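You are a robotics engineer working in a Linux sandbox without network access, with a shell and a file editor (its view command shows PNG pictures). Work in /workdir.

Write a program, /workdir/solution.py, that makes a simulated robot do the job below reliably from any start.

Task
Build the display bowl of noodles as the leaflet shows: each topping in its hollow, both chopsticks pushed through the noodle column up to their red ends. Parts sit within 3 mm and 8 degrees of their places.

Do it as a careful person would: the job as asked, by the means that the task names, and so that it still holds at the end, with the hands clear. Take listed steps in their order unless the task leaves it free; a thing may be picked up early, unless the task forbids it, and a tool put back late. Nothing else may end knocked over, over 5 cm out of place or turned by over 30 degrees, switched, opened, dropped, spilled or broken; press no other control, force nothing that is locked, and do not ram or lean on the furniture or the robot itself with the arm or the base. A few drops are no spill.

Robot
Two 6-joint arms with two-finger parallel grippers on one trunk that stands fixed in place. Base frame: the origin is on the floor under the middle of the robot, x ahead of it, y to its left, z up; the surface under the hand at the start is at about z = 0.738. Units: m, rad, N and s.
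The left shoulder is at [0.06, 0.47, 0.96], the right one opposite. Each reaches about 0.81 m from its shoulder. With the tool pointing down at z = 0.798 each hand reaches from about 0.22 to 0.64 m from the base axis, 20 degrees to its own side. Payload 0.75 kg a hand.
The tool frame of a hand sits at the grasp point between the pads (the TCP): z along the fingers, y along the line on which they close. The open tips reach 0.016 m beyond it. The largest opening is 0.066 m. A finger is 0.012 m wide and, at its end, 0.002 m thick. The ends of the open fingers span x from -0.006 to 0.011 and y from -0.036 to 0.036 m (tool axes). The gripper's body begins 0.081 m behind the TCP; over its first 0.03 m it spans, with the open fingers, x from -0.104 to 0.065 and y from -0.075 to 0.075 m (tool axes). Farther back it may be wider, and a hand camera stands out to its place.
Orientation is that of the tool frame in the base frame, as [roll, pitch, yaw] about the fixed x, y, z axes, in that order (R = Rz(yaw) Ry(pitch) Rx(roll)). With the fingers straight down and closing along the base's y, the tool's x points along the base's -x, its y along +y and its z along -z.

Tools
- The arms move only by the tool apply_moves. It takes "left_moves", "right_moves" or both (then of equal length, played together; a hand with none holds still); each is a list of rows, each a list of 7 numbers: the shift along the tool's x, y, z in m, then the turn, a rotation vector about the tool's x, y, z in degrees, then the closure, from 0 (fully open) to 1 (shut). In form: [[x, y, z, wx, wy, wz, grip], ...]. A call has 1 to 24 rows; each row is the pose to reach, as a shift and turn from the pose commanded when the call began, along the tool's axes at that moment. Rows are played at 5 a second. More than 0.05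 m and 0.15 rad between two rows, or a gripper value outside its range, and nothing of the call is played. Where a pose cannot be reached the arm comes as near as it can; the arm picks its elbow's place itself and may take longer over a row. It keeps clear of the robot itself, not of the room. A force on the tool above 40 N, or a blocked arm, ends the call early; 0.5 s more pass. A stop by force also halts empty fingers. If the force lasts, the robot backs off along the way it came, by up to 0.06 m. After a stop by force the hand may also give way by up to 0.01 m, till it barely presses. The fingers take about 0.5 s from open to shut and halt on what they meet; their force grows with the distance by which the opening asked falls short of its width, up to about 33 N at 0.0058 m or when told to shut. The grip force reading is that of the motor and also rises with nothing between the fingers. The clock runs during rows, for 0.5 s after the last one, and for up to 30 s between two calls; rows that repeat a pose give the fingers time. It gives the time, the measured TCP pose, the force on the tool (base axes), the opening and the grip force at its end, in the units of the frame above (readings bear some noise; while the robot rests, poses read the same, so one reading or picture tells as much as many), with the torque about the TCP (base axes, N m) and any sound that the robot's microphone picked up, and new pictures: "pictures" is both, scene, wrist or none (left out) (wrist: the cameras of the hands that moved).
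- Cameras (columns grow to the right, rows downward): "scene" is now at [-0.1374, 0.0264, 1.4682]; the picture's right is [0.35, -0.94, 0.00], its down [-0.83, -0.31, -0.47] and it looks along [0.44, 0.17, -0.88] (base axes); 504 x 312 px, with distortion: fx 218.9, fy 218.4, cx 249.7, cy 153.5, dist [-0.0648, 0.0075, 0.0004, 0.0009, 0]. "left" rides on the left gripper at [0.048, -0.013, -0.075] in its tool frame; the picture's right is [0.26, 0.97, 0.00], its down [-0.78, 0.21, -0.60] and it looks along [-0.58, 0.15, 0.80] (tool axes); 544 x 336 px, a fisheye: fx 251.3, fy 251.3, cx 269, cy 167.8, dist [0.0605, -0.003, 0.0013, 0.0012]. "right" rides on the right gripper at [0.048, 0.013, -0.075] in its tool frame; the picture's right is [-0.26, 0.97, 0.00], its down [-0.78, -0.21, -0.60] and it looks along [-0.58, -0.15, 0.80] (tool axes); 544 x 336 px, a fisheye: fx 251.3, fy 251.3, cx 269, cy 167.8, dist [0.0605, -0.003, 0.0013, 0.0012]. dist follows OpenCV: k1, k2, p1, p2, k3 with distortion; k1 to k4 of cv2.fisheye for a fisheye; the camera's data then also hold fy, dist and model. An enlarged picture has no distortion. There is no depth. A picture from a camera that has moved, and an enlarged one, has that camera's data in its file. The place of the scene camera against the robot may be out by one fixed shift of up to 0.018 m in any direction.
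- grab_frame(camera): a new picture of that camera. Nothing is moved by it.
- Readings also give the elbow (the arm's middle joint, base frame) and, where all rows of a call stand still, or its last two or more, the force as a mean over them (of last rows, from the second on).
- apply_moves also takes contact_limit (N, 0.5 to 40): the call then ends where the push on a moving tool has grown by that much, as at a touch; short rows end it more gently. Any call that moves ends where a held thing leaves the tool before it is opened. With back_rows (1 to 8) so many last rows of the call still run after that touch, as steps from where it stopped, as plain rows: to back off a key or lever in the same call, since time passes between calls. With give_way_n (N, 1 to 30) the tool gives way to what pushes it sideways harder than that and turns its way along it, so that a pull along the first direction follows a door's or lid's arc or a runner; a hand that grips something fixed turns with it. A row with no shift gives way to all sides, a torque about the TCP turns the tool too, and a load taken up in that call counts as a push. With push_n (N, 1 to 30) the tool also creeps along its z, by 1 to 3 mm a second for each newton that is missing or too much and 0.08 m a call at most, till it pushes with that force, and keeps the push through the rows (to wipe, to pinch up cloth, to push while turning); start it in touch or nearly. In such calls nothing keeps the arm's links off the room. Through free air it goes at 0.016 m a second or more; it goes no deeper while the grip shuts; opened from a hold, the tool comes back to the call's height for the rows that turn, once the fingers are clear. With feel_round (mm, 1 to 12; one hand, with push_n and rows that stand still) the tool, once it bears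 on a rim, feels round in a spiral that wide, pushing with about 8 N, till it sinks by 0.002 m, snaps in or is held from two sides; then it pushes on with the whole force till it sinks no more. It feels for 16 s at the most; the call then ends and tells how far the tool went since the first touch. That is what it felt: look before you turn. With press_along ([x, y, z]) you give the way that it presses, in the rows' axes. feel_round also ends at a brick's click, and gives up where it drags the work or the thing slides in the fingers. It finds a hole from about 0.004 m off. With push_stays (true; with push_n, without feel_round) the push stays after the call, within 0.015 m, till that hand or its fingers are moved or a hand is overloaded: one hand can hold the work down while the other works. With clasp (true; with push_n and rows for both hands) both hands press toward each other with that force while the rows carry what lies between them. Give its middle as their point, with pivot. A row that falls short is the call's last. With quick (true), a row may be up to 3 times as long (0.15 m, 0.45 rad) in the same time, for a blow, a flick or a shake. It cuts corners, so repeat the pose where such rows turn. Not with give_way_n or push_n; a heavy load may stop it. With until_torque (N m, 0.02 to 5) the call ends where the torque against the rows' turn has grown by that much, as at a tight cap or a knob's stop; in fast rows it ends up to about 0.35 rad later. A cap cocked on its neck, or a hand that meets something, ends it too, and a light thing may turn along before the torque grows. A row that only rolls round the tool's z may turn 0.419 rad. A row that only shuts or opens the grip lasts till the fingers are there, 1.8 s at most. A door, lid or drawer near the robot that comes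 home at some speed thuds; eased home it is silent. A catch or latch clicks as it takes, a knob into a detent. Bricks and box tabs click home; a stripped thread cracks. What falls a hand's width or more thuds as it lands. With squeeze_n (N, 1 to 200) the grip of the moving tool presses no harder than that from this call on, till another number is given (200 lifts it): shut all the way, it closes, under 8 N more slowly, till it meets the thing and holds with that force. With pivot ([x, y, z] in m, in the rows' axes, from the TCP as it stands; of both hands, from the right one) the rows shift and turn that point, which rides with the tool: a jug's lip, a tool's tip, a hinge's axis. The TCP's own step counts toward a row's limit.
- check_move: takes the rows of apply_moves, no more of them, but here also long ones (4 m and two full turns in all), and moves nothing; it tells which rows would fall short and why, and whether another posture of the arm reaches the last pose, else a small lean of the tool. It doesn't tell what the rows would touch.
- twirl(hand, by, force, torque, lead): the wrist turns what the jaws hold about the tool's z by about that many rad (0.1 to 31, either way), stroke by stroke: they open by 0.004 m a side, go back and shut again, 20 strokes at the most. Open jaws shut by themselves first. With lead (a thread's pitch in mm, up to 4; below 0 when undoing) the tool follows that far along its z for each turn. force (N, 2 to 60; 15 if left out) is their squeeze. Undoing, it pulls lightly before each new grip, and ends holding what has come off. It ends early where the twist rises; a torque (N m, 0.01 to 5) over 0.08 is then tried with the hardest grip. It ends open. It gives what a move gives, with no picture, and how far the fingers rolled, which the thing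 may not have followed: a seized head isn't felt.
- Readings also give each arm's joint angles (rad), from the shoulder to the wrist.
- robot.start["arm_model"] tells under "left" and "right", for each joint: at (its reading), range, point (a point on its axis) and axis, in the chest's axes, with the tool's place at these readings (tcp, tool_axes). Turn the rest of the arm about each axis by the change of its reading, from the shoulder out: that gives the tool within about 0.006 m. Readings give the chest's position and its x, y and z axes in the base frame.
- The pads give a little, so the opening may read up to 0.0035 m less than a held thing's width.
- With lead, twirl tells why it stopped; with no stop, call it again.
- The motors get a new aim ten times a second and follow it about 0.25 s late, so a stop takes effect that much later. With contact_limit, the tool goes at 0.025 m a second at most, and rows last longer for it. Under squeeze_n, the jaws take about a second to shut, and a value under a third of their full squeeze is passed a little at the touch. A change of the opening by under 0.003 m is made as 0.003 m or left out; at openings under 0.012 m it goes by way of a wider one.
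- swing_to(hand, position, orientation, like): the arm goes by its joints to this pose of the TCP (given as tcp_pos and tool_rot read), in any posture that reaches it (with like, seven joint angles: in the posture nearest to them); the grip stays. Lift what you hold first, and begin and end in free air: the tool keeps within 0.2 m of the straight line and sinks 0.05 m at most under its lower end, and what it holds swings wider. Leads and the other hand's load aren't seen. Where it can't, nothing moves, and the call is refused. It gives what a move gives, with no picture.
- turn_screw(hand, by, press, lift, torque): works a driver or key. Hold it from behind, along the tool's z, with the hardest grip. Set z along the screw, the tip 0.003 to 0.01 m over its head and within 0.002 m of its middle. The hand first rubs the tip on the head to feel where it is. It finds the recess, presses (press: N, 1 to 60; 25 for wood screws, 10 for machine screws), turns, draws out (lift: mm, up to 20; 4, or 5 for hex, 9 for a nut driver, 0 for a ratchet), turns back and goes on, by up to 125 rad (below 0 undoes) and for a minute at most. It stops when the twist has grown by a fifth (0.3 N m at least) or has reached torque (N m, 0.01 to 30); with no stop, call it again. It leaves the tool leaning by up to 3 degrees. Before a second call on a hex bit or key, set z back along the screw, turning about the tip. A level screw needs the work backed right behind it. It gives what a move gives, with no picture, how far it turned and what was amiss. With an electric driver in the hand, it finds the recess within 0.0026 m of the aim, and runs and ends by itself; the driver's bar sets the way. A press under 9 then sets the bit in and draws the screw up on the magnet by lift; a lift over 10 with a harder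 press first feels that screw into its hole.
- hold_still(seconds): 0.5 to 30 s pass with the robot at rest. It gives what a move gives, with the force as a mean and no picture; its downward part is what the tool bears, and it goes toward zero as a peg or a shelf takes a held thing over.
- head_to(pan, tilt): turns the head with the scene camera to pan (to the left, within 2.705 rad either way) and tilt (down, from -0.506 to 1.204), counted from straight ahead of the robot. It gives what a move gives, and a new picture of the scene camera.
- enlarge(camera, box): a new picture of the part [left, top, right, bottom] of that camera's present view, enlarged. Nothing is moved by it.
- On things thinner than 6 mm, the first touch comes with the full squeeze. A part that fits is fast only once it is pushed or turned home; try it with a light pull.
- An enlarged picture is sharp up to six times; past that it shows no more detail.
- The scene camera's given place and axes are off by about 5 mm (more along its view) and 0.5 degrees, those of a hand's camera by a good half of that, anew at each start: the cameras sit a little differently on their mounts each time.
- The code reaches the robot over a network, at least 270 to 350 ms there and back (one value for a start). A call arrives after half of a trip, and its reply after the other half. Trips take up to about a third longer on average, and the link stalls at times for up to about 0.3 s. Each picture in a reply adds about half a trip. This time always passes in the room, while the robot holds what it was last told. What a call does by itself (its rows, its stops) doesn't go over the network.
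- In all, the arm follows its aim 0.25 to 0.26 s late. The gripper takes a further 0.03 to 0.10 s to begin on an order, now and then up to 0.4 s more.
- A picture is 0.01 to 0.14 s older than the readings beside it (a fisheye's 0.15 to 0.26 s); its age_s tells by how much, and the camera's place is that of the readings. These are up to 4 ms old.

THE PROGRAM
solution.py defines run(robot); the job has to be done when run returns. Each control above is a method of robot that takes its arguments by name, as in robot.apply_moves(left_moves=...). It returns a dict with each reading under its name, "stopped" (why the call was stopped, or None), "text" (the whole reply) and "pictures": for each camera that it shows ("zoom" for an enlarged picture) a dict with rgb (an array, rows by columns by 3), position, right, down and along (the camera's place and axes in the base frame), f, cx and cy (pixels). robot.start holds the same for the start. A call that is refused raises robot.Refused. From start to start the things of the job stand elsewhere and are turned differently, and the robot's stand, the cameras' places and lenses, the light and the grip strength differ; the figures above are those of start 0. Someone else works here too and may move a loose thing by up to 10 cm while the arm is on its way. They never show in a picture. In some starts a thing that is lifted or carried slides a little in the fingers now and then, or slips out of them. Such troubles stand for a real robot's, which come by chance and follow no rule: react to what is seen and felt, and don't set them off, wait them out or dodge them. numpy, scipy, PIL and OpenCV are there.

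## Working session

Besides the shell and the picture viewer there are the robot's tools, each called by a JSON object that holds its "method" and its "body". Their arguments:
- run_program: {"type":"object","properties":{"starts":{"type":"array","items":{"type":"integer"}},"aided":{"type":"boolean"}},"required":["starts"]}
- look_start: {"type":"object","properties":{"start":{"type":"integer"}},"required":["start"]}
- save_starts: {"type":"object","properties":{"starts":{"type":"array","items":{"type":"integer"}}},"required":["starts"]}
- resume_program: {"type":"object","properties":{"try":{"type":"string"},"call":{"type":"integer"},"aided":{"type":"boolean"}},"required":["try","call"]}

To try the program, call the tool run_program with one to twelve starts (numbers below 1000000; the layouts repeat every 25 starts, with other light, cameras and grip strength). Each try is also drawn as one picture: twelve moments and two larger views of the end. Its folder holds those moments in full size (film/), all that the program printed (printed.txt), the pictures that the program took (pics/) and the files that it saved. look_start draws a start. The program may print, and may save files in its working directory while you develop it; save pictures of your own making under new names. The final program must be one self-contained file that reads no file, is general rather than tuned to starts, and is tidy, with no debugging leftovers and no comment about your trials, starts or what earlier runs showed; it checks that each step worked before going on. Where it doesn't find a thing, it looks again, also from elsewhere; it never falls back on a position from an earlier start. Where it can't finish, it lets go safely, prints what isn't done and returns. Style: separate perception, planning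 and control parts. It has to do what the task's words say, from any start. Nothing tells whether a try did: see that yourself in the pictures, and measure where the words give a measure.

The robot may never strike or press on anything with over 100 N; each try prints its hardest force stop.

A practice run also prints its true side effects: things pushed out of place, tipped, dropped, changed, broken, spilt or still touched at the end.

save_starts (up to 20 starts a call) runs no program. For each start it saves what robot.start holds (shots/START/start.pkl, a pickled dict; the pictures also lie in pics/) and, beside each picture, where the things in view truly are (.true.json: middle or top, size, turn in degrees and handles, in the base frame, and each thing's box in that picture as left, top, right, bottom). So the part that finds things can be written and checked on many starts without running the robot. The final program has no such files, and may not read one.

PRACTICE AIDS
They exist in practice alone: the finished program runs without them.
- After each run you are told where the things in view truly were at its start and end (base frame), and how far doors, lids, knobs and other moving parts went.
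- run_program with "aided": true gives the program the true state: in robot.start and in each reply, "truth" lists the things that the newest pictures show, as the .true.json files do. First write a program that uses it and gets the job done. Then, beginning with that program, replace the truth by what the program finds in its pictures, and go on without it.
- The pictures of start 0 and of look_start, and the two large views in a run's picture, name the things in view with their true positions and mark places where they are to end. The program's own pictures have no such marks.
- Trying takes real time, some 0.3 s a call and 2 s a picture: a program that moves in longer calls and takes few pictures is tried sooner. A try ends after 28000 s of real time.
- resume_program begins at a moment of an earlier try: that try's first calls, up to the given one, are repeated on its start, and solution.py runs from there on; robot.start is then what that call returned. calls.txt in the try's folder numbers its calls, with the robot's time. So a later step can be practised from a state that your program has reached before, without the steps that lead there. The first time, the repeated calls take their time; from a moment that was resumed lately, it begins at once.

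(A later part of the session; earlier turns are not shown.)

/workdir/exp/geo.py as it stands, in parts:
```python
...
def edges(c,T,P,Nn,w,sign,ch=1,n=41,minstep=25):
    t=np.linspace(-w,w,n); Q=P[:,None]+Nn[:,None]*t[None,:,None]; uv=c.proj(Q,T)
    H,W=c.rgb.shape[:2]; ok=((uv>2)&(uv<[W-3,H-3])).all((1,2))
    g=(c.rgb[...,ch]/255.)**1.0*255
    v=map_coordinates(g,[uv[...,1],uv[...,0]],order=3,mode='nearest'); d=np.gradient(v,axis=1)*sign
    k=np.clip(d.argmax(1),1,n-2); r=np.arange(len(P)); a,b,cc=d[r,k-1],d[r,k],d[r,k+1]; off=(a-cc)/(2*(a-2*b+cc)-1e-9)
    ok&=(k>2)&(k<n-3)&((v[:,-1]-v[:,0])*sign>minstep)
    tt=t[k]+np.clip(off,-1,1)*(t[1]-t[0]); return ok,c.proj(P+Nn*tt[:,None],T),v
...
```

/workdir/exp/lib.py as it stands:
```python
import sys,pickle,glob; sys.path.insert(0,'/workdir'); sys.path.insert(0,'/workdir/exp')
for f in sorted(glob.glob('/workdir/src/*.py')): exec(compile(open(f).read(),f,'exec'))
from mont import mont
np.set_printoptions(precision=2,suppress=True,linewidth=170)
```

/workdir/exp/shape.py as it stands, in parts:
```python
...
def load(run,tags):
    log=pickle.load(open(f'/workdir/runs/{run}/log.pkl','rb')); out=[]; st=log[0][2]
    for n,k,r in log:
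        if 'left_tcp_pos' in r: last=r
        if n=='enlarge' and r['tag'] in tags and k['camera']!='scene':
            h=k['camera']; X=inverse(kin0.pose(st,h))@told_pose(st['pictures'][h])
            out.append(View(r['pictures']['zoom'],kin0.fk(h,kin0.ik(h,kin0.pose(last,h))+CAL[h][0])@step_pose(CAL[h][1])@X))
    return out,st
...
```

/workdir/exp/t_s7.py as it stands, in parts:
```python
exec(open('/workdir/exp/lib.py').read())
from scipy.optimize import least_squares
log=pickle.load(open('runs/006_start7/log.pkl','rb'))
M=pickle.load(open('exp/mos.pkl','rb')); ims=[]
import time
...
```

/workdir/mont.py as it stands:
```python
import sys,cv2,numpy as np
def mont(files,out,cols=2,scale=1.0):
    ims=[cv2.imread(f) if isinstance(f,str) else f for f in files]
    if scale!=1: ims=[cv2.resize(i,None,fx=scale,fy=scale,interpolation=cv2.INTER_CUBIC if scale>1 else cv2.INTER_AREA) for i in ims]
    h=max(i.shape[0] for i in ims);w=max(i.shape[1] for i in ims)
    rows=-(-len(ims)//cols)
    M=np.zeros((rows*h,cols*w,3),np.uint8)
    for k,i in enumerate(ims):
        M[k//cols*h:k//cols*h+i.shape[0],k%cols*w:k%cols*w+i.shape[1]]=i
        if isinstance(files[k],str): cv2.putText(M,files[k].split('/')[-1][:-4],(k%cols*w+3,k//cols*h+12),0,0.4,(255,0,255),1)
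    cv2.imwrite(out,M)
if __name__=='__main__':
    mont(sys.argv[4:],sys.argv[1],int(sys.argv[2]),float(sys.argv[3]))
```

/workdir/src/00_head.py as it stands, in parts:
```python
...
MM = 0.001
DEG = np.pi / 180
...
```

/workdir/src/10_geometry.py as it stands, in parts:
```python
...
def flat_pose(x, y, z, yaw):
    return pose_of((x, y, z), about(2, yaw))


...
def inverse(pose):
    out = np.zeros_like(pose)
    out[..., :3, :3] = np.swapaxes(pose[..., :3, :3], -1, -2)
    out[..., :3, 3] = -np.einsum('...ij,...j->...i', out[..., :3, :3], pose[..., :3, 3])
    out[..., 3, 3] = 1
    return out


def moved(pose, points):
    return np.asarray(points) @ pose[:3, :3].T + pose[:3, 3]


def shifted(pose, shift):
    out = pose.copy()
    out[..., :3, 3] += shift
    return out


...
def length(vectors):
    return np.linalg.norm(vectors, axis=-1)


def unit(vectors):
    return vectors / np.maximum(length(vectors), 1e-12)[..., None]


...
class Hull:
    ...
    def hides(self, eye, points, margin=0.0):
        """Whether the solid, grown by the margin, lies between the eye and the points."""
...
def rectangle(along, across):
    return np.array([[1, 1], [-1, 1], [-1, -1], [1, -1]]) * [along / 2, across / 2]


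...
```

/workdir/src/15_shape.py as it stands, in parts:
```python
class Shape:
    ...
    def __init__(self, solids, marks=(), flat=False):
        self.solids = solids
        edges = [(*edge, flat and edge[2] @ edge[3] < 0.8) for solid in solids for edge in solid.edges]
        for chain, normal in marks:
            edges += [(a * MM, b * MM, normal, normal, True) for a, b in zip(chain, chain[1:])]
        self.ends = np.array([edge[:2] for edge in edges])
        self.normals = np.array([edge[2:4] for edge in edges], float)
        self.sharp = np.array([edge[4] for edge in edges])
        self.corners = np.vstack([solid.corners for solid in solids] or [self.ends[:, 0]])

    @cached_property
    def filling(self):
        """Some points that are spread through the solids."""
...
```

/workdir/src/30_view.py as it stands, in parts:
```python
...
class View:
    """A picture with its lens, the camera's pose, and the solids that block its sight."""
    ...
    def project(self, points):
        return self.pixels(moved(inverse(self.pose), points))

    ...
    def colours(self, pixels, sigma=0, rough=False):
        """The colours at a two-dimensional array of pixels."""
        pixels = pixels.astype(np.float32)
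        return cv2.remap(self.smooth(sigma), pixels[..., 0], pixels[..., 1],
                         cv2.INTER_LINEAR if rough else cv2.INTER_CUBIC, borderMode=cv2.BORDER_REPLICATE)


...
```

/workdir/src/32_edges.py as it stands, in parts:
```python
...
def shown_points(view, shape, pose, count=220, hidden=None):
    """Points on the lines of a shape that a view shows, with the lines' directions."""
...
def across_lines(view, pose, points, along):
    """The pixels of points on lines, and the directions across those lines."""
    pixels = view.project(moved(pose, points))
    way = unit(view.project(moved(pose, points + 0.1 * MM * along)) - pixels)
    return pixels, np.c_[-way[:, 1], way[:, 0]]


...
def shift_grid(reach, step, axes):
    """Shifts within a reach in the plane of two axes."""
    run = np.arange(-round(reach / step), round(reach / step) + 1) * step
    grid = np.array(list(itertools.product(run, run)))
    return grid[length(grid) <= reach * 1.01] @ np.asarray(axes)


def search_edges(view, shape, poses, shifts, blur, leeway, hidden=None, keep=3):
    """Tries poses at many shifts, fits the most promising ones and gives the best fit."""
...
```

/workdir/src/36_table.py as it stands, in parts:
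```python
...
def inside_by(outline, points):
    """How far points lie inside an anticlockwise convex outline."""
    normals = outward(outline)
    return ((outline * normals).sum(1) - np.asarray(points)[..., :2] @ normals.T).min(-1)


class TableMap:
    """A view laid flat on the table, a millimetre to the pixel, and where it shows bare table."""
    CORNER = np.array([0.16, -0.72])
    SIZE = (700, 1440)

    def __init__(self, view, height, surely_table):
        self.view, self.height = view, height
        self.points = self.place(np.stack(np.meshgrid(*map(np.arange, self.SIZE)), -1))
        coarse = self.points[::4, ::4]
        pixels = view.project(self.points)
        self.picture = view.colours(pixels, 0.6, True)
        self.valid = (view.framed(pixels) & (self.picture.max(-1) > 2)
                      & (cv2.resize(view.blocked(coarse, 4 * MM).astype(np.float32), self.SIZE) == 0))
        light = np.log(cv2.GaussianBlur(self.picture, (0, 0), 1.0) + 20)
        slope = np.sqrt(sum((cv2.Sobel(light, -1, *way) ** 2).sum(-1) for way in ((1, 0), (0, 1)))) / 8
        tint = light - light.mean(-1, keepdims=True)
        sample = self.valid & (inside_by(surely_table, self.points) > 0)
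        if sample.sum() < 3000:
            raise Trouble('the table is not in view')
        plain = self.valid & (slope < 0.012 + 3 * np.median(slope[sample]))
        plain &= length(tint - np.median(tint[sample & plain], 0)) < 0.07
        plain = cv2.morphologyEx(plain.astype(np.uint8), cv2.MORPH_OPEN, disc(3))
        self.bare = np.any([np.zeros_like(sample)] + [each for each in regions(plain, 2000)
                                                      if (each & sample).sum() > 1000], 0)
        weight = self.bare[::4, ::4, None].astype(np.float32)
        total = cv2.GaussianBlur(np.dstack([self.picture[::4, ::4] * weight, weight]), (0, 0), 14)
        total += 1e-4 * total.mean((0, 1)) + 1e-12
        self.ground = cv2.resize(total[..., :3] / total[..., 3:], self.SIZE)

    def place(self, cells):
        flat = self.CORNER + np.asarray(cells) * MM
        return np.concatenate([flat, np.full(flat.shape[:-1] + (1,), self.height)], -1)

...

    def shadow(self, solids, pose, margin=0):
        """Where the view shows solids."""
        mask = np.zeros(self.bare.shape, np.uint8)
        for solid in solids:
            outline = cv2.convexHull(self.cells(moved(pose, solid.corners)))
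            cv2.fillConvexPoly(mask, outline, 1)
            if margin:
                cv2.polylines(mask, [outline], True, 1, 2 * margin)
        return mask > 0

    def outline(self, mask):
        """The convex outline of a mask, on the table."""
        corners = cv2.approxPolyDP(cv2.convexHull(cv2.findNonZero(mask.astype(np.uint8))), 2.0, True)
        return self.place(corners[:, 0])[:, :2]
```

View /workdir/pics/a.png

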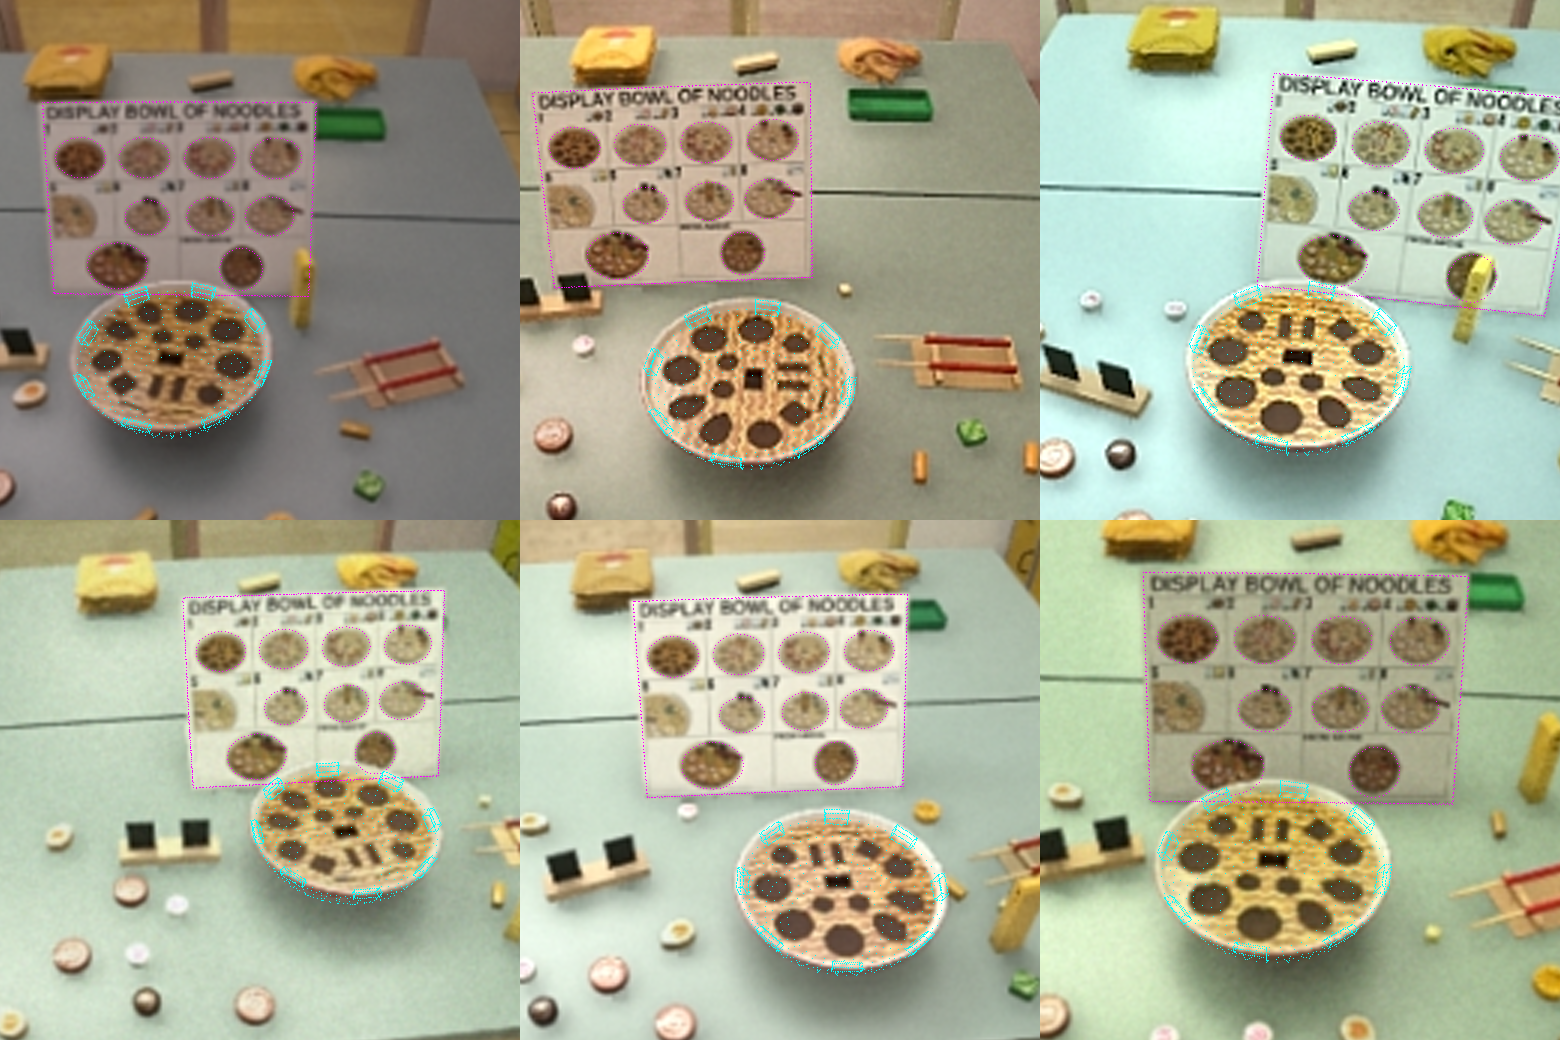

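```bash
cd /workdir && cat > src/28_scene.py <<'E'
# ======================================================================================
# The scene as a model
# ======================================================================================

@dataclass(eq=False)
class Thing:
    kind: Kind
    pose: np.ndarray

    @property
    def solids(self):
        return [(solid, self.pose) for solid in self.kind.shape.solids]

    @property
    def middle(self):
        return moved(self.pose, self.kind.shape.middle)


@dataclass
class Scene:
    """What is known of the table: its height, outline and colour, and what stands on it."""
    table: float
    bowl: np.ndarray
    top: np.ndarray = None
    tone: np.ndarray = None
    loose: list = field(default_factory=list)
    seated: dict = field(default_factory=dict)

    def in_bowl(self):
        return [Thing(seat.kind, self.bowl @ pose) for seat, pose in self.seated.items()]

    def solids(self, without=(), bowl=True):
        things = [thing for thing in self.loose if thing not in without] + self.in_bowl() * bowl
        return [(solid, self.bowl) for solid in BOWL_SOLIDS * bowl] + [each for thing in things for each in thing.solids]

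    def missing(self, kind):
        """How many things of a kind are neither in the bowl nor known to be on the table."""
        return kind.count - sum(each.kind is kind for each in itertools.chain(self.loose, self.seated))


def in_the_way(solids, eye, middle, radius):
    """A test of which points near a middle are hidden from an eye by solids."""
    way, far = unit(middle - eye), length(middle - eye)
    near = []
    for solid, pose in solids:
        offset = moved(pose, solid.middle) - eye
        if length(np.cross(offset, way)) < solid.radius + radius and offset @ way < far + solid.radius + radius:
            near.append((solid, inverse(pose)))

    def hidden(view, points):
        mask = np.zeros(points.shape[:-1], bool)
        for solid, back in near:
            mask |= solid.hides(moved(back, view.eye), moved(back, points), 0.5 * MM)
        return mask

    return hidden


E
python - <<'E'
p='/workdir/src/15_shape.py'; s=open(p).read()
s=s.replace("""[self.ends[:, 0]])
""","""[self.ends[:, 0]])
        self.middle = (self.corners.min(0) + self.corners.max(0)) / 2
        self.radius = length(self.corners - self.middle).max()
""")
open(p,'w').write(s)
p='/workdir/src/36_table.py'; s=open(p).read()
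s=s.replace('''class TableMap:''','''def tone_of(colours):
    """Colours as red against green, green against blue, and lightness, all on a log scale."""
    red, green, blue = np.moveaxis(np.log(colours + 10), -1, 0)
    return np.stack([red - green, green - blue, (red + green) / 2], -1)


class TableMap:''')
s=s.replace("""        self.points = self.place(np.stack(np.meshgrid(*map(np.arange, self.SIZE)), -1))
""","""        self.points = self.place(np.stack(np.meshgrid(*map(np.arange, self.SIZE)), -1))
""")
s=s.replace("""        self.ground = cv2.resize(total[..., :3] / total[..., 3:], self.SIZE)
""","""        self.ground = cv2.resize(total[..., :3] / total[..., 3:], self.SIZE)
        self.tone = tone_of(np.median(self.picture[self.bare], 0)) * [1, 1, 0]
""")
s=s.replace('''    def shadow(self, solids, pose, margin=0):
        """Where the view shows solids."""
        mask = np.zeros(self.bare.shape, np.uint8)
        for solid in solids:
''','''    def shadow(self, solids, margin=0):
        """Where the view shows solids."""
        mask = np.zeros(self.bare.shape, np.uint8)
        for solid, pose in solids:
''')
s+='''

TONES = {
    FISH: (0.1, 0.0, 0.1), BAMBOO: (0.26, 0.6, 0.1), EGG: (0.14, 0.3, 0.1), PORK: (0.2, 0.2, 0.0),
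    CORN: (0.27, 1.2, 0.1), ONION: (-0.28, 0.65, -0.3), MUSHROOM: (0.17, 0.16, -0.6), BUTTER: (0.06, 0.32, 0.2),
    SEAWEED: (-0.08, 0.26, -1.44), COLUMN: (0.15, 0.8, 0.0), CHOPSTICK: (1.0, 0.1, -0.5),
    RACK: (0.2, 0.35, 0.0), REST: (0.2, 0.35, 0.0)}
FLAT_AXES = np.eye(3)[:2]
ON_TABLE = np.array([10 * MM, 10 * MM, 1 * MM, 0.3 * DEG, 0.3 * DEG, 20 * DEG])


def lying_poses(kind, height, step):
    """The poses in which a kind may stand, at the table's origin and at all yaws."""
    count = max(1, round(2 * np.pi / kind.looks / step))
    return [flat_pose(0, 0, height + kind.rest, k * 2 * np.pi / kind.looks / count) for k in range(count)]


class Finder:
    """Finds things on the table: by their colour and outline first, and then by their edges."""

    def __init__(self, chart, scene):
        self.chart, self.scene = chart, scene
        near = inside_by(scene.top, chart.points) > -25 * MM
        self.shown = chart.valid & near & ~chart.shadow(scene.solids([t for t in scene.loose if t.kind is LEAFLET]), 1)
        self.board = chart.shadow([each for t in scene.loose if t.kind is LEAFLET for each in t.solids], 3)
        self.filled = self.shown & ~chart.bare
        self.colours = chart.picture / chart.ground

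    def look_at(self, kind, pose, shifts):
        """The mean tone of a kind at many shifts, and the shares of it that are filled and shown."""
        cells = self.chart.cells(moved(pose, kind.shape.filling) + shifts[:, None])
        cells = tuple(np.moveaxis(np.clip(cells, 0, np.array(self.chart.SIZE) - 1), -1, 0)[::-1])
        shown = self.shown[cells]
        mean = (self.colours[cells] * shown[..., None]).sum(1) / np.maximum(shown.sum(1), 1)[:, None]
        tone = tone_of(np.maximum(mean, 0) * 150) - tone_of(np.full(3, 150)) + self.scene.tone
        return tone, self.filled[cells].sum(1) / np.maximum(shown.sum(1), 1), shown.mean(1)

    def likeness(self, kind, pose, shifts):
        tone, filled, shown = self.look_at(kind, pose, shifts)
        wanted = np.array(TONES[kind])
        off = (tone - wanted) / (np.array([0.11, 0.13, 0.22]) + 0.25 * np.abs(wanted))
        return np.exp(-0.5 * (off ** 2).sum(1)) * filled ** 3 * np.clip(2.5 * shown - 1, 0, 1)

    def candidates(self, kind, count):
        stride = 3 if kind.shape.radius < 50 * MM or kind is CHOPSTICK else 6
        spots = self.chart.points[::stride, ::stride][(self.filled & ~self.board)[::stride, ::stride]]
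        poses = lying_poses(kind, self.scene.table, 12 * MM / kind.radius)
        found = []
        if not len(spots):
            return found
        eye = self.chart.view.eye
        shifts, scores = [], []
        for pose in poses:
            middle = moved(pose, kind.shape.middle * [1, 1, 0.5])
            shifts.append(eye + (spots - eye) * (eye[2] - middle[2]) / (eye[2] - self.scene.table) - middle)
            scores.append(self.likeness(kind, pose, shifts[-1]))
        scores = np.array(scores)
        for _ in range(count):
            best, spot = np.unravel_index(scores.argmax(), scores.shape)
            if scores[best, spot] < 0.15:
                break
            near = length(spots - spots[spot]) < min(kind.shape.radius, 40 * MM)
            order = np.argsort(-scores[:, near].max(1))[:12]
            starts = [shifted(poses[k], shifts[k][near][scores[k, near].argmax()]) for k in order]
            found.append(self.refined(kind, starts))
            scores[:, near] = 0
        return found

    def refined(self, kind, starts):
        view = self.chart.view
        hidden = in_the_way(self.scene.solids(), view.eye, moved(starts[0], kind.shape.middle), kind.shape.radius + 0.03)
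        reach = 4 * MM + 0.2 * min(kind.shape.radius, 60 * MM)
        fit = search_edges(view, kind.shape, starts, shift_grid(reach, 1.5 * MM, FLAT_AXES), 1.2 * MM, ON_TABLE, hidden, 2)
        return fit.support * self.likeness(kind, fit.pose, np.zeros((1, 3)))[0] ** 0.3, Thing(kind, fit.pose)

    def find(self, kinds):
        """Adds the missing things of these kinds to the scene, the surest first."""
        found = [each for kind in kinds if self.scene.missing(kind) > 0
                 for each in self.candidates(kind, self.scene.missing(kind) + 2)]
        for score, thing in sorted(found, key=lambda pair: -pair[0]):
            shadow = self.chart.shadow(thing.solids)
            self.log.append((score, thing, False))
            if score > 0.45 and self.scene.missing(thing.kind) > 0 and self.filled[shadow].mean() > 0.4:
                self.log[-1] = (score, thing, True)
                self.scene.loose.append(thing)
                self.shown &= ~self.chart.shadow(thing.solids, 1)
                self.filled &= self.shown
'''
open(p,'w').write(s)
E
cat > exp/t_s8.py <<'E'
exec(open('/workdir/exp/lib.py').read()); import collections,time
M=pickle.load(open('exp/mos.pkl','rb')); S=collections.defaultdict(list); ims=[]; SC={}
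def kind_of(n): return next((k for k in KINDS if k.name.split()[0] in n),None)
for s in [int(a) for a in sys.argv[1:]] or M:
    d=M[s]; v=View(d['pic'],d['pose']); zt=d['bowl'][2,3]-SURFACE_HEIGHT; t0=time.time(); m=TableMap(v,zt,rectangle(0.3,0.7)+[0.47,d['bowl'][1,3]])
    sc=Scene(zt,d['bowl'],m.outline(m.bare),m.tone)
    f=search_edges(View(d['raw'],d['pose']),LEAFLET.shape,[flat_pose(0.78,d['bowl'][1,3],zt,a*DEG) for a in range(-20,21,4)],shift_grid(0.24,0.008,np.eye(3)[:2]),5*MM,np.r_[.02,.02,.001,.002,.002,.1]); sc.loose.append(Thing(LEAFLET,f.pose))
    F=Finder(m,sc); F.log=[]; F0=Finder(m,sc); ts=[]
    for ks in ((COLUMN,SEAWEED,CHOPSTICK),(RACK,REST),TOPPINGS): F.find(ks); ts.append(time.time()-t0)
    bad=[]
    for t in d['truth']:
        k=kind_of(t['name'])
        if k and min([length(x.middle[:2]-t['centre'][:2]) for x in sc.loose if x.kind is k]+[1])>0.005: bad.append((k.name,t['centre'][:2]))
    print(s,np.round(ts,1),'missing',[k.name for k in TONES if sc.missing(k)],'bad',bad)
    print('   acc',' '.join(f'{t.kind.name[:4]}{a:.2f}' for a,t,ok in F.log if ok and a<0.7),' | rej',' '.join(f'{t.kind.name[:4]}{a:.2f}' for a,t,ok in F.log if not ok and a>0.35))
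    for x in sc.loose[1:]: S[x.kind.name].append((F0 if x.kind not in (RACK,REST) else Finder(m,Scene(zt,d['bowl'],sc.top,sc.tone,[y for y in sc.loose if y is not x]))).look_at(x.kind,x.pose,np.zeros((1,3)))[0][0])
    im=np.ascontiguousarray(v.rgb[...,::-1]).copy()
    for x in sc.loose[1:]:
        for p in v.project(moved(x.pose,shown_points(v,x.kind.shape,x.pose,150)[0])): im[int(p[1]+.5),int(p[0]+.5)]=(255,0,255)
        cv2.putText(im,x.kind.name[:4],tuple(int(a) for a in v.project(x.middle)+[20,-10]),0,0.8,(255,0,0),2)
    ims.append(cv2.resize(im[:,100:-100],(780,290),interpolation=cv2.INTER_AREA)); SC[s]=dict(table=zt,bowl=d['bowl'],top=sc.top,loose=[(x.kind.name,x.pose) for x in sc.loose])
for k,x in S.items(): print(f'{k:15}',len(x),np.median(x,0),np.std(x,0))
mont(ims,'pics/a.png',2,1)
if len(sys.argv)==1: pickle.dump(SC,open('exp/scenes.pkl','wb'))
E
python exp/t_s8.py 0 4 13 17
```

```text
0 [ 7.   8.8 13.1] missing ['fish cake', 'egg half', 'pork slice', 'sweetcorn', 'seaweed rack', 'chopstick rest'] bad [('pork slice', [0.43, 0.375]), ('pork slice', [0.285, 0.459]), ('egg half', [0.451, 0.288]), ('egg half', [0.454, 0.548]), ('fish cake', [0.351, 0.423]), ('fish cake', [0.386, 0.586]), ('sweetcorn', [0.241, -0.057]), ('butter cube', [0.213, -0.284])]
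   acc nood0.64 chop0.56 chop0.55 seaw0.53 seaw0.53 mush0.67 bamb0.59 spri0.55 pork0.55 bamb0.47 butt0.46  | rej chop0.42 chop0.42 nood0.39 seaw0.42 chop0.41 seaw0.39 fish0.45 fish0.44 swee0.44 pork0.37 butt0.35
4 [ 7.7 10.1 14.8] missing ['pork slice', 'butter cube', 'chopstick rest'] bad [('pork slice', [0.688, 0.379]), ('butter cube', [0.416, -0.444])]
   acc seaw0.66 nood0.63 seaw0.63 chop0.60 chop0.58 seaw0.54 egg 0.67 swee0.65 egg 0.63 pork0.61 pork0.61 fish0.58 bamb0.58 fish0.57 bamb0.52  | rej chop0.56 chop0.40 nood0.40 chop0.40 fish0.44 butt0.40 bamb0.39 fish0.37 bamb0.35
13 [ 7.2  9.1 13.4] missing ['bamboo shoot', 'egg half', 'sweetcorn', 'butter cube', 'chopstick rest'] bad [('egg half', [0.293, 0.27]), ('sweetcorn', [0.461, -0.527]), ('butter cube', [0.704, -0.42]), ('bamboo shoot', [0.501, -0.389])]
   acc seaw0.68 nood0.62 chop0.53 chop0.52 seaw0.48 mush0.63 spri0.63 bamb0.56 egg 0.54 pork0.51 pork0.49 pork0.49 fish0.49 fish0.47  | rej nood0.38 chop0.38 chop0.41 seaw0.40 spri0.59 butt0.44 swee0.42 bamb0.41 butt0.41 fish0.39 bamb0.37 spri0.36 pork0.36 fish0.36 egg 0.35
17 [ 6.9  8.9 12.7] missing ['bamboo shoot', 'pork slice', 'sweetcorn'] bad [('pork slice', [0.325, 0.387]), ('pork slice', [0.483, 0.469]), ('pork slice', [0.263, 0.477]), ('sweetcorn', [0.369, -0.292]), ('bamboo shoot', [0.449, -0.094])]
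   acc seaw0.57 seaw0.56 chop0.55 nood0.53 chop0.52 chop0.52 seaw0.46 egg 0.63 fish0.60 egg 0.58 fish0.57 bamb0.50 butt0.45  | rej chop0.51 seaw0.49 butt0.45 bamb0.44 fish0.43 fish0.42 bamb0.42 pork0.39 pork0.35
noodle column   4 [0.18 0.66 0.07] [0.05 0.05 0.14]
chopstick       8 [ 1.02  0.07 -0.52] [0.15 0.08 0.07]
seaweed sheet   8 [ 0.04  0.26 -1.05] [0.05 0.06 0.07]
mushroom        4 [ 0.17  0.12 -0.51] [0.06 0.05 0.06]
bamboo shoot    6 [0.29 0.58 0.08] [0.06 0.08 0.09]
spring onion    4 [-0.25  0.58 -0.28] [0.09 0.09 0.08]
pork slice      6 [0.13 0.14 0.03] [0.05 0.02 0.06]
butter cube     2 [0.14 0.22 0.22] [0.06 0.03 0.03]
seaweed rack    3 [0.16 0.25 0.09] [0.08 0.04 0.04]
egg half        5 [0.13 0.26 0.09] [0.05 0.05 0.04]
sweetcorn       1 [ 0.29  0.98 -0.  ] [0. 0. 0.]
fish cake       6 [ 0.09 -0.    0.11] [0.04 0.02 0.07]
chopstick rest  1 [0.26 0.21 0.03] [0. 0. 0.]
```

View /workdir/pics/a.png

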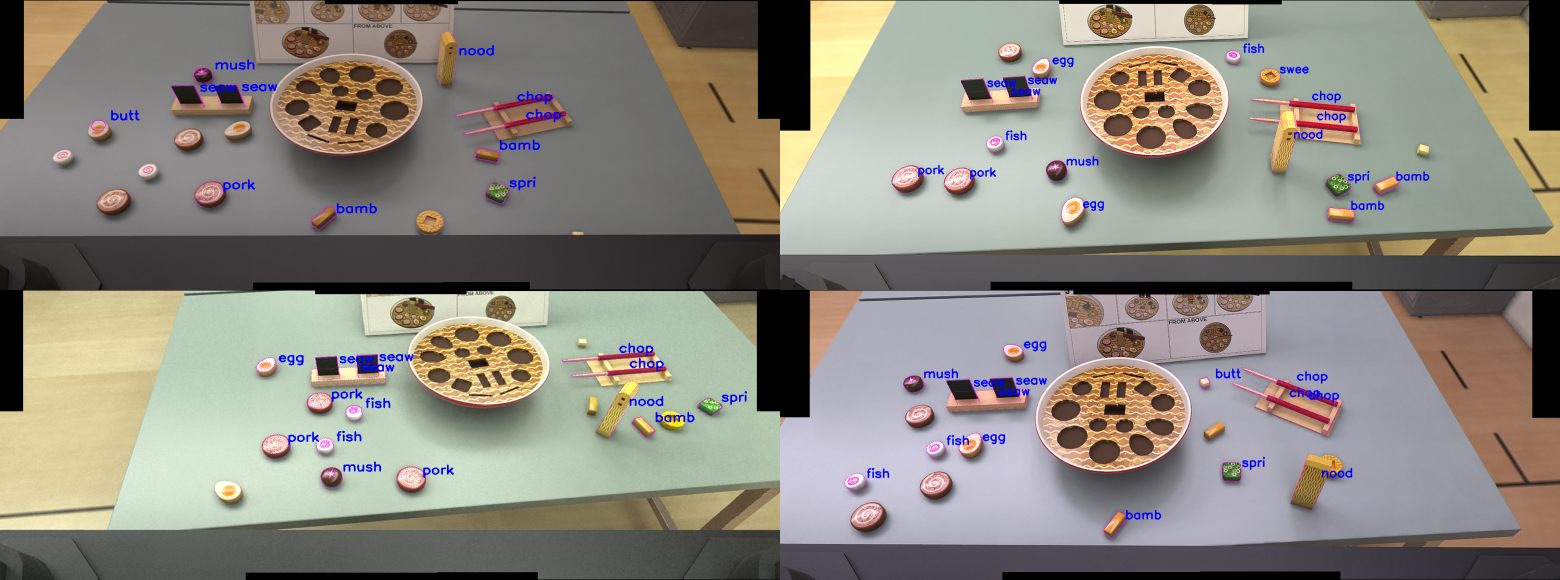

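```bash
cd /workdir && cat > exp/t_s9.py <<'E'
exec(open('/workdir/exp/lib.py').read()); import collections,time
M=pickle.load(open('exp/mos.pkl','rb')); R=[]
def kind_of(n): return next((k for k in KINDS if k.name.split()[0] in n),None)
def agree(view,shape,pose,hidden):
    p,a=shown_points(view,shape,pose,150,hidden)
    if len(p)<12: return 0
    px,ac=across_lines(view,pose,p,a); sd=np.c_[ac[:,1],-ac[:,0]]; line=px[:,None]+ac[:,None]*np.array([-1.,0,1])[:,None]
    f=lambda d:length(np.log(np.maximum(view.colours(line+d[:,None],0.7),0)+20)-np.log(np.maximum(view.colours(line-d[:,None],0.7),0)+20))**2
    x,y=f(ac).sum(1),f(sd).sum(1); return np.mean((x-y)/(x+y+3*0.06**2))
for s in (0,2,4,8,13,17):
    d=M[s]; v=View(d['pic'],d['pose']); zt=d['bowl'][2,3]-SURFACE_HEIGHT; m=TableMap(v,zt,rectangle(0.3,0.7)+[0.47,d['bowl'][1,3]])
    sc=Scene(zt,d['bowl'],m.outline(m.bare),m.tone)
    f=search_edges(View(d['raw'],d['pose']),LEAFLET.shape,[flat_pose(0.78,d['bowl'][1,3],zt,a*DEG) for a in range(-20,21,4)],shift_grid(0.24,0.008,np.eye(3)[:2]),5*MM,np.r_[.02,.02,.001,.002,.002,.1]); sc.loose.append(Thing(LEAFLET,f.pose))
    F=Finder(m,sc)
    for k in TOPPINGS:
        for a,x in F.candidates(k,k.count+3):
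            e=min([length(x.middle[:2]-t['centre'][:2]) for t in d['truth'] if kind_of(t['name']) is k]+[1]); L=F.likeness(k,x.pose,np.zeros((1,3)))[0]
            ring_=m.shadow(x.solids,9)&~m.shadow(x.solids,5)&F.shown
            R.append((k.name[:4],s,e<0.005,a/max(L,1e-6)**.3,L,agree(v,k.shape,x.pose,in_the_way(sc.solids(),v.eye,x.middle,.05)),m.bare[ring_].mean(),e))
for n in dict.fromkeys(r[0] for r in R):
    print(n)
    for tf in (True,False):
        rr=sorted([r for r in R if r[0]==n and r[2]==tf],key=lambda r:r[5]*(1 if tf else -1))[:7]; print('  ',tf,len([r for r in R if r[0]==n and r[2]==tf]),' | '.join(f's{r[1]} {r[3]:.2f} L{r[4]:.2f} A{r[5]:.2f} r{r[6]:.1f}' for r in rr))
E
python exp/t_s9.py
```

```text
fish
   True 12 s13 0.49 L0.84 A0.58 r0.7 | s13 0.51 L0.83 A0.60 r0.8 | s2 0.50 L0.86 A0.60 r0.8 | s2 0.58 L0.90 A0.60 r0.8 | s0 0.51 L0.63 A0.61 r0.8 | s0 0.50 L0.67 A0.61 r0.8 | s17 0.60 L0.85 A0.70 r0.8
   False 18 s17 0.46 L0.80 A0.48 r0.0 | s17 0.46 L0.75 A0.46 r0.4 | s17 0.42 L0.81 A0.43 r0.3 | s8 0.51 L0.43 A0.43 r0.4 | s4 0.47 L0.82 A0.42 r0.4 | s13 0.39 L0.65 A0.41 r0.4 | s4 0.47 L0.79 A0.39 r0.4
bamb
   True 8 s13 0.37 L0.69 A0.42 r0.8 | s0 0.64 L0.77 A0.82 r0.8 | s4 0.53 L0.90 A0.83 r0.8 | s0 0.50 L0.86 A0.83 r0.7 | s17 0.53 L0.86 A0.84 r0.8 | s13 0.62 L0.72 A0.85 r0.8 | s8 0.56 L0.72 A0.87 r0.9
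   False 22 s2 0.59 L0.85 A0.64 r0.3 | s8 0.77 L0.91 A0.61 r0.7 | s2 0.67 L0.85 A0.60 r0.1 | s17 0.48 L0.64 A0.58 r0.7 | s17 0.51 L0.61 A0.52 r0.5 | s17 0.64 L0.86 A0.45 r0.4 | s0 0.35 L0.76 A0.42 r0.5
egg 
   True 8 s2 0.58 L0.85 A0.75 r0.7 | s2 0.59 L0.93 A0.75 r0.7 | s8 0.71 L0.81 A0.81 r0.9 | s8 0.67 L0.81 A0.84 r0.7 | s17 0.63 L0.77 A0.85 r0.9 | s4 0.64 L0.96 A0.85 r0.8 | s4 0.70 L0.86 A0.86 r0.8
   False 22 s2 0.52 L0.77 A0.58 r0.7 | s17 0.27 L0.68 A0.36 r0.8 | s17 0.35 L0.42 A0.33 r0.3 | s13 0.34 L0.95 A0.32 r0.0 | s0 0.33 L0.72 A0.29 r0.2 | s8 0.36 L0.83 A0.28 r0.2 | s4 0.36 L0.90 A0.28 r0.2
pork
   True 9 s2 0.63 L0.96 A0.75 r0.7 | s4 0.66 L0.76 A0.80 r0.7 | s8 0.62 L0.82 A0.80 r0.7 | s4 0.67 L0.74 A0.80 r0.7 | s13 0.51 L0.85 A0.80 r0.6 | s13 0.53 L0.77 A0.81 r0.7 | s8 0.66 L0.92 A0.81 r0.7
   False 27 s0 0.38 L0.98 A0.66 r1.0 | s17 0.43 L0.74 A0.63 r1.0 | s17 0.38 L0.76 A0.61 r0.9 | s8 0.32 L0.91 A0.51 r0.8 | s0 0.38 L0.68 A0.50 r0.9 | s13 0.31 L0.78 A0.34 r0.0 | s13 0.30 L0.75 A0.33 r0.0
swee
   True 6 s17 0.52 L0.64 A0.42 r0.6 | s2 0.65 L0.50 A0.72 r0.9 | s4 0.69 L0.80 A0.77 r0.8 | s2 0.67 L0.59 A0.77 r0.9 | s8 0.63 L0.96 A0.83 r0.8 | s13 0.68 L0.21 A0.83 r0.8
   False 18 s17 0.37 L0.15 A0.54 r0.8 | s0 0.65 L0.61 A0.41 r0.3 | s13 0.38 L0.18 A0.35 r0.8 | s13 0.38 L0.35 A0.26 r0.7 | s8 0.38 L0.43 A0.24 r0.6 | s8 0.49 L0.37 A0.17 r0.5 | s0 0.27 L0.18 A0.14 r0.7
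spri
   True 8 s2 0.62 L0.79 A0.72 r0.8 | s2 0.61 L0.79 A0.72 r0.8 | s0 0.63 L0.64 A0.76 r0.8 | s4 0.71 L1.00 A0.77 r0.8 | s13 0.69 L0.72 A0.77 r0.8 | s13 0.65 L0.72 A0.77 r0.8 | s8 0.72 L0.84 A0.81 r0.9
   False 6 s8 0.44 L0.69 A0.46 r0.8 | s8 0.50 L0.53 A0.42 r0.8 | s2 0.33 L0.87 A0.34 r0.7 | s13 0.43 L0.11 A0.33 r0.8 | s13 0.49 L0.36 A0.25 r0.7 | s4 0.42 L0.44 A0.18 r0.6
mush
   True 5 s0 0.72 L0.80 A0.62 r0.8 | s2 0.68 L0.76 A0.62 r0.7 | s13 0.68 L0.78 A0.63 r0.7 | s8 0.77 L0.96 A0.67 r0.8 | s4 0.78 L0.94 A0.69 r0.7
   False 19 s8 0.30 L0.81 A0.29 r0.4 | s4 0.37 L0.53 A0.29 r0.4 | s17 0.38 L0.62 A0.21 r0.4 | s13 0.28 L0.65 A0.19 r0.3 | s8 0.32 L0.88 A0.19 r0.5 | s4 0.28 L0.94 A0.19 r0.5 | s2 0.27 L0.24 A0.16 r0.4
butt
   True 2 s17 0.48 L0.83 A0.62 r0.9 | s8 0.41 L0.86 A0.63 r0.9
   False 22 s4 0.65 L0.20 A0.66 r0.1 | s2 0.42 L0.98 A0.47 r0.1 | s17 0.47 L0.01 A0.47 r0.1 | s17 0.45 L0.28 A0.36 r0.4 | s2 0.48 L0.98 A0.36 r0.4 | s13 0.48 L0.93 A0.35 r0.2 | s2 0.40 L0.84 A0.33 r0.1
```

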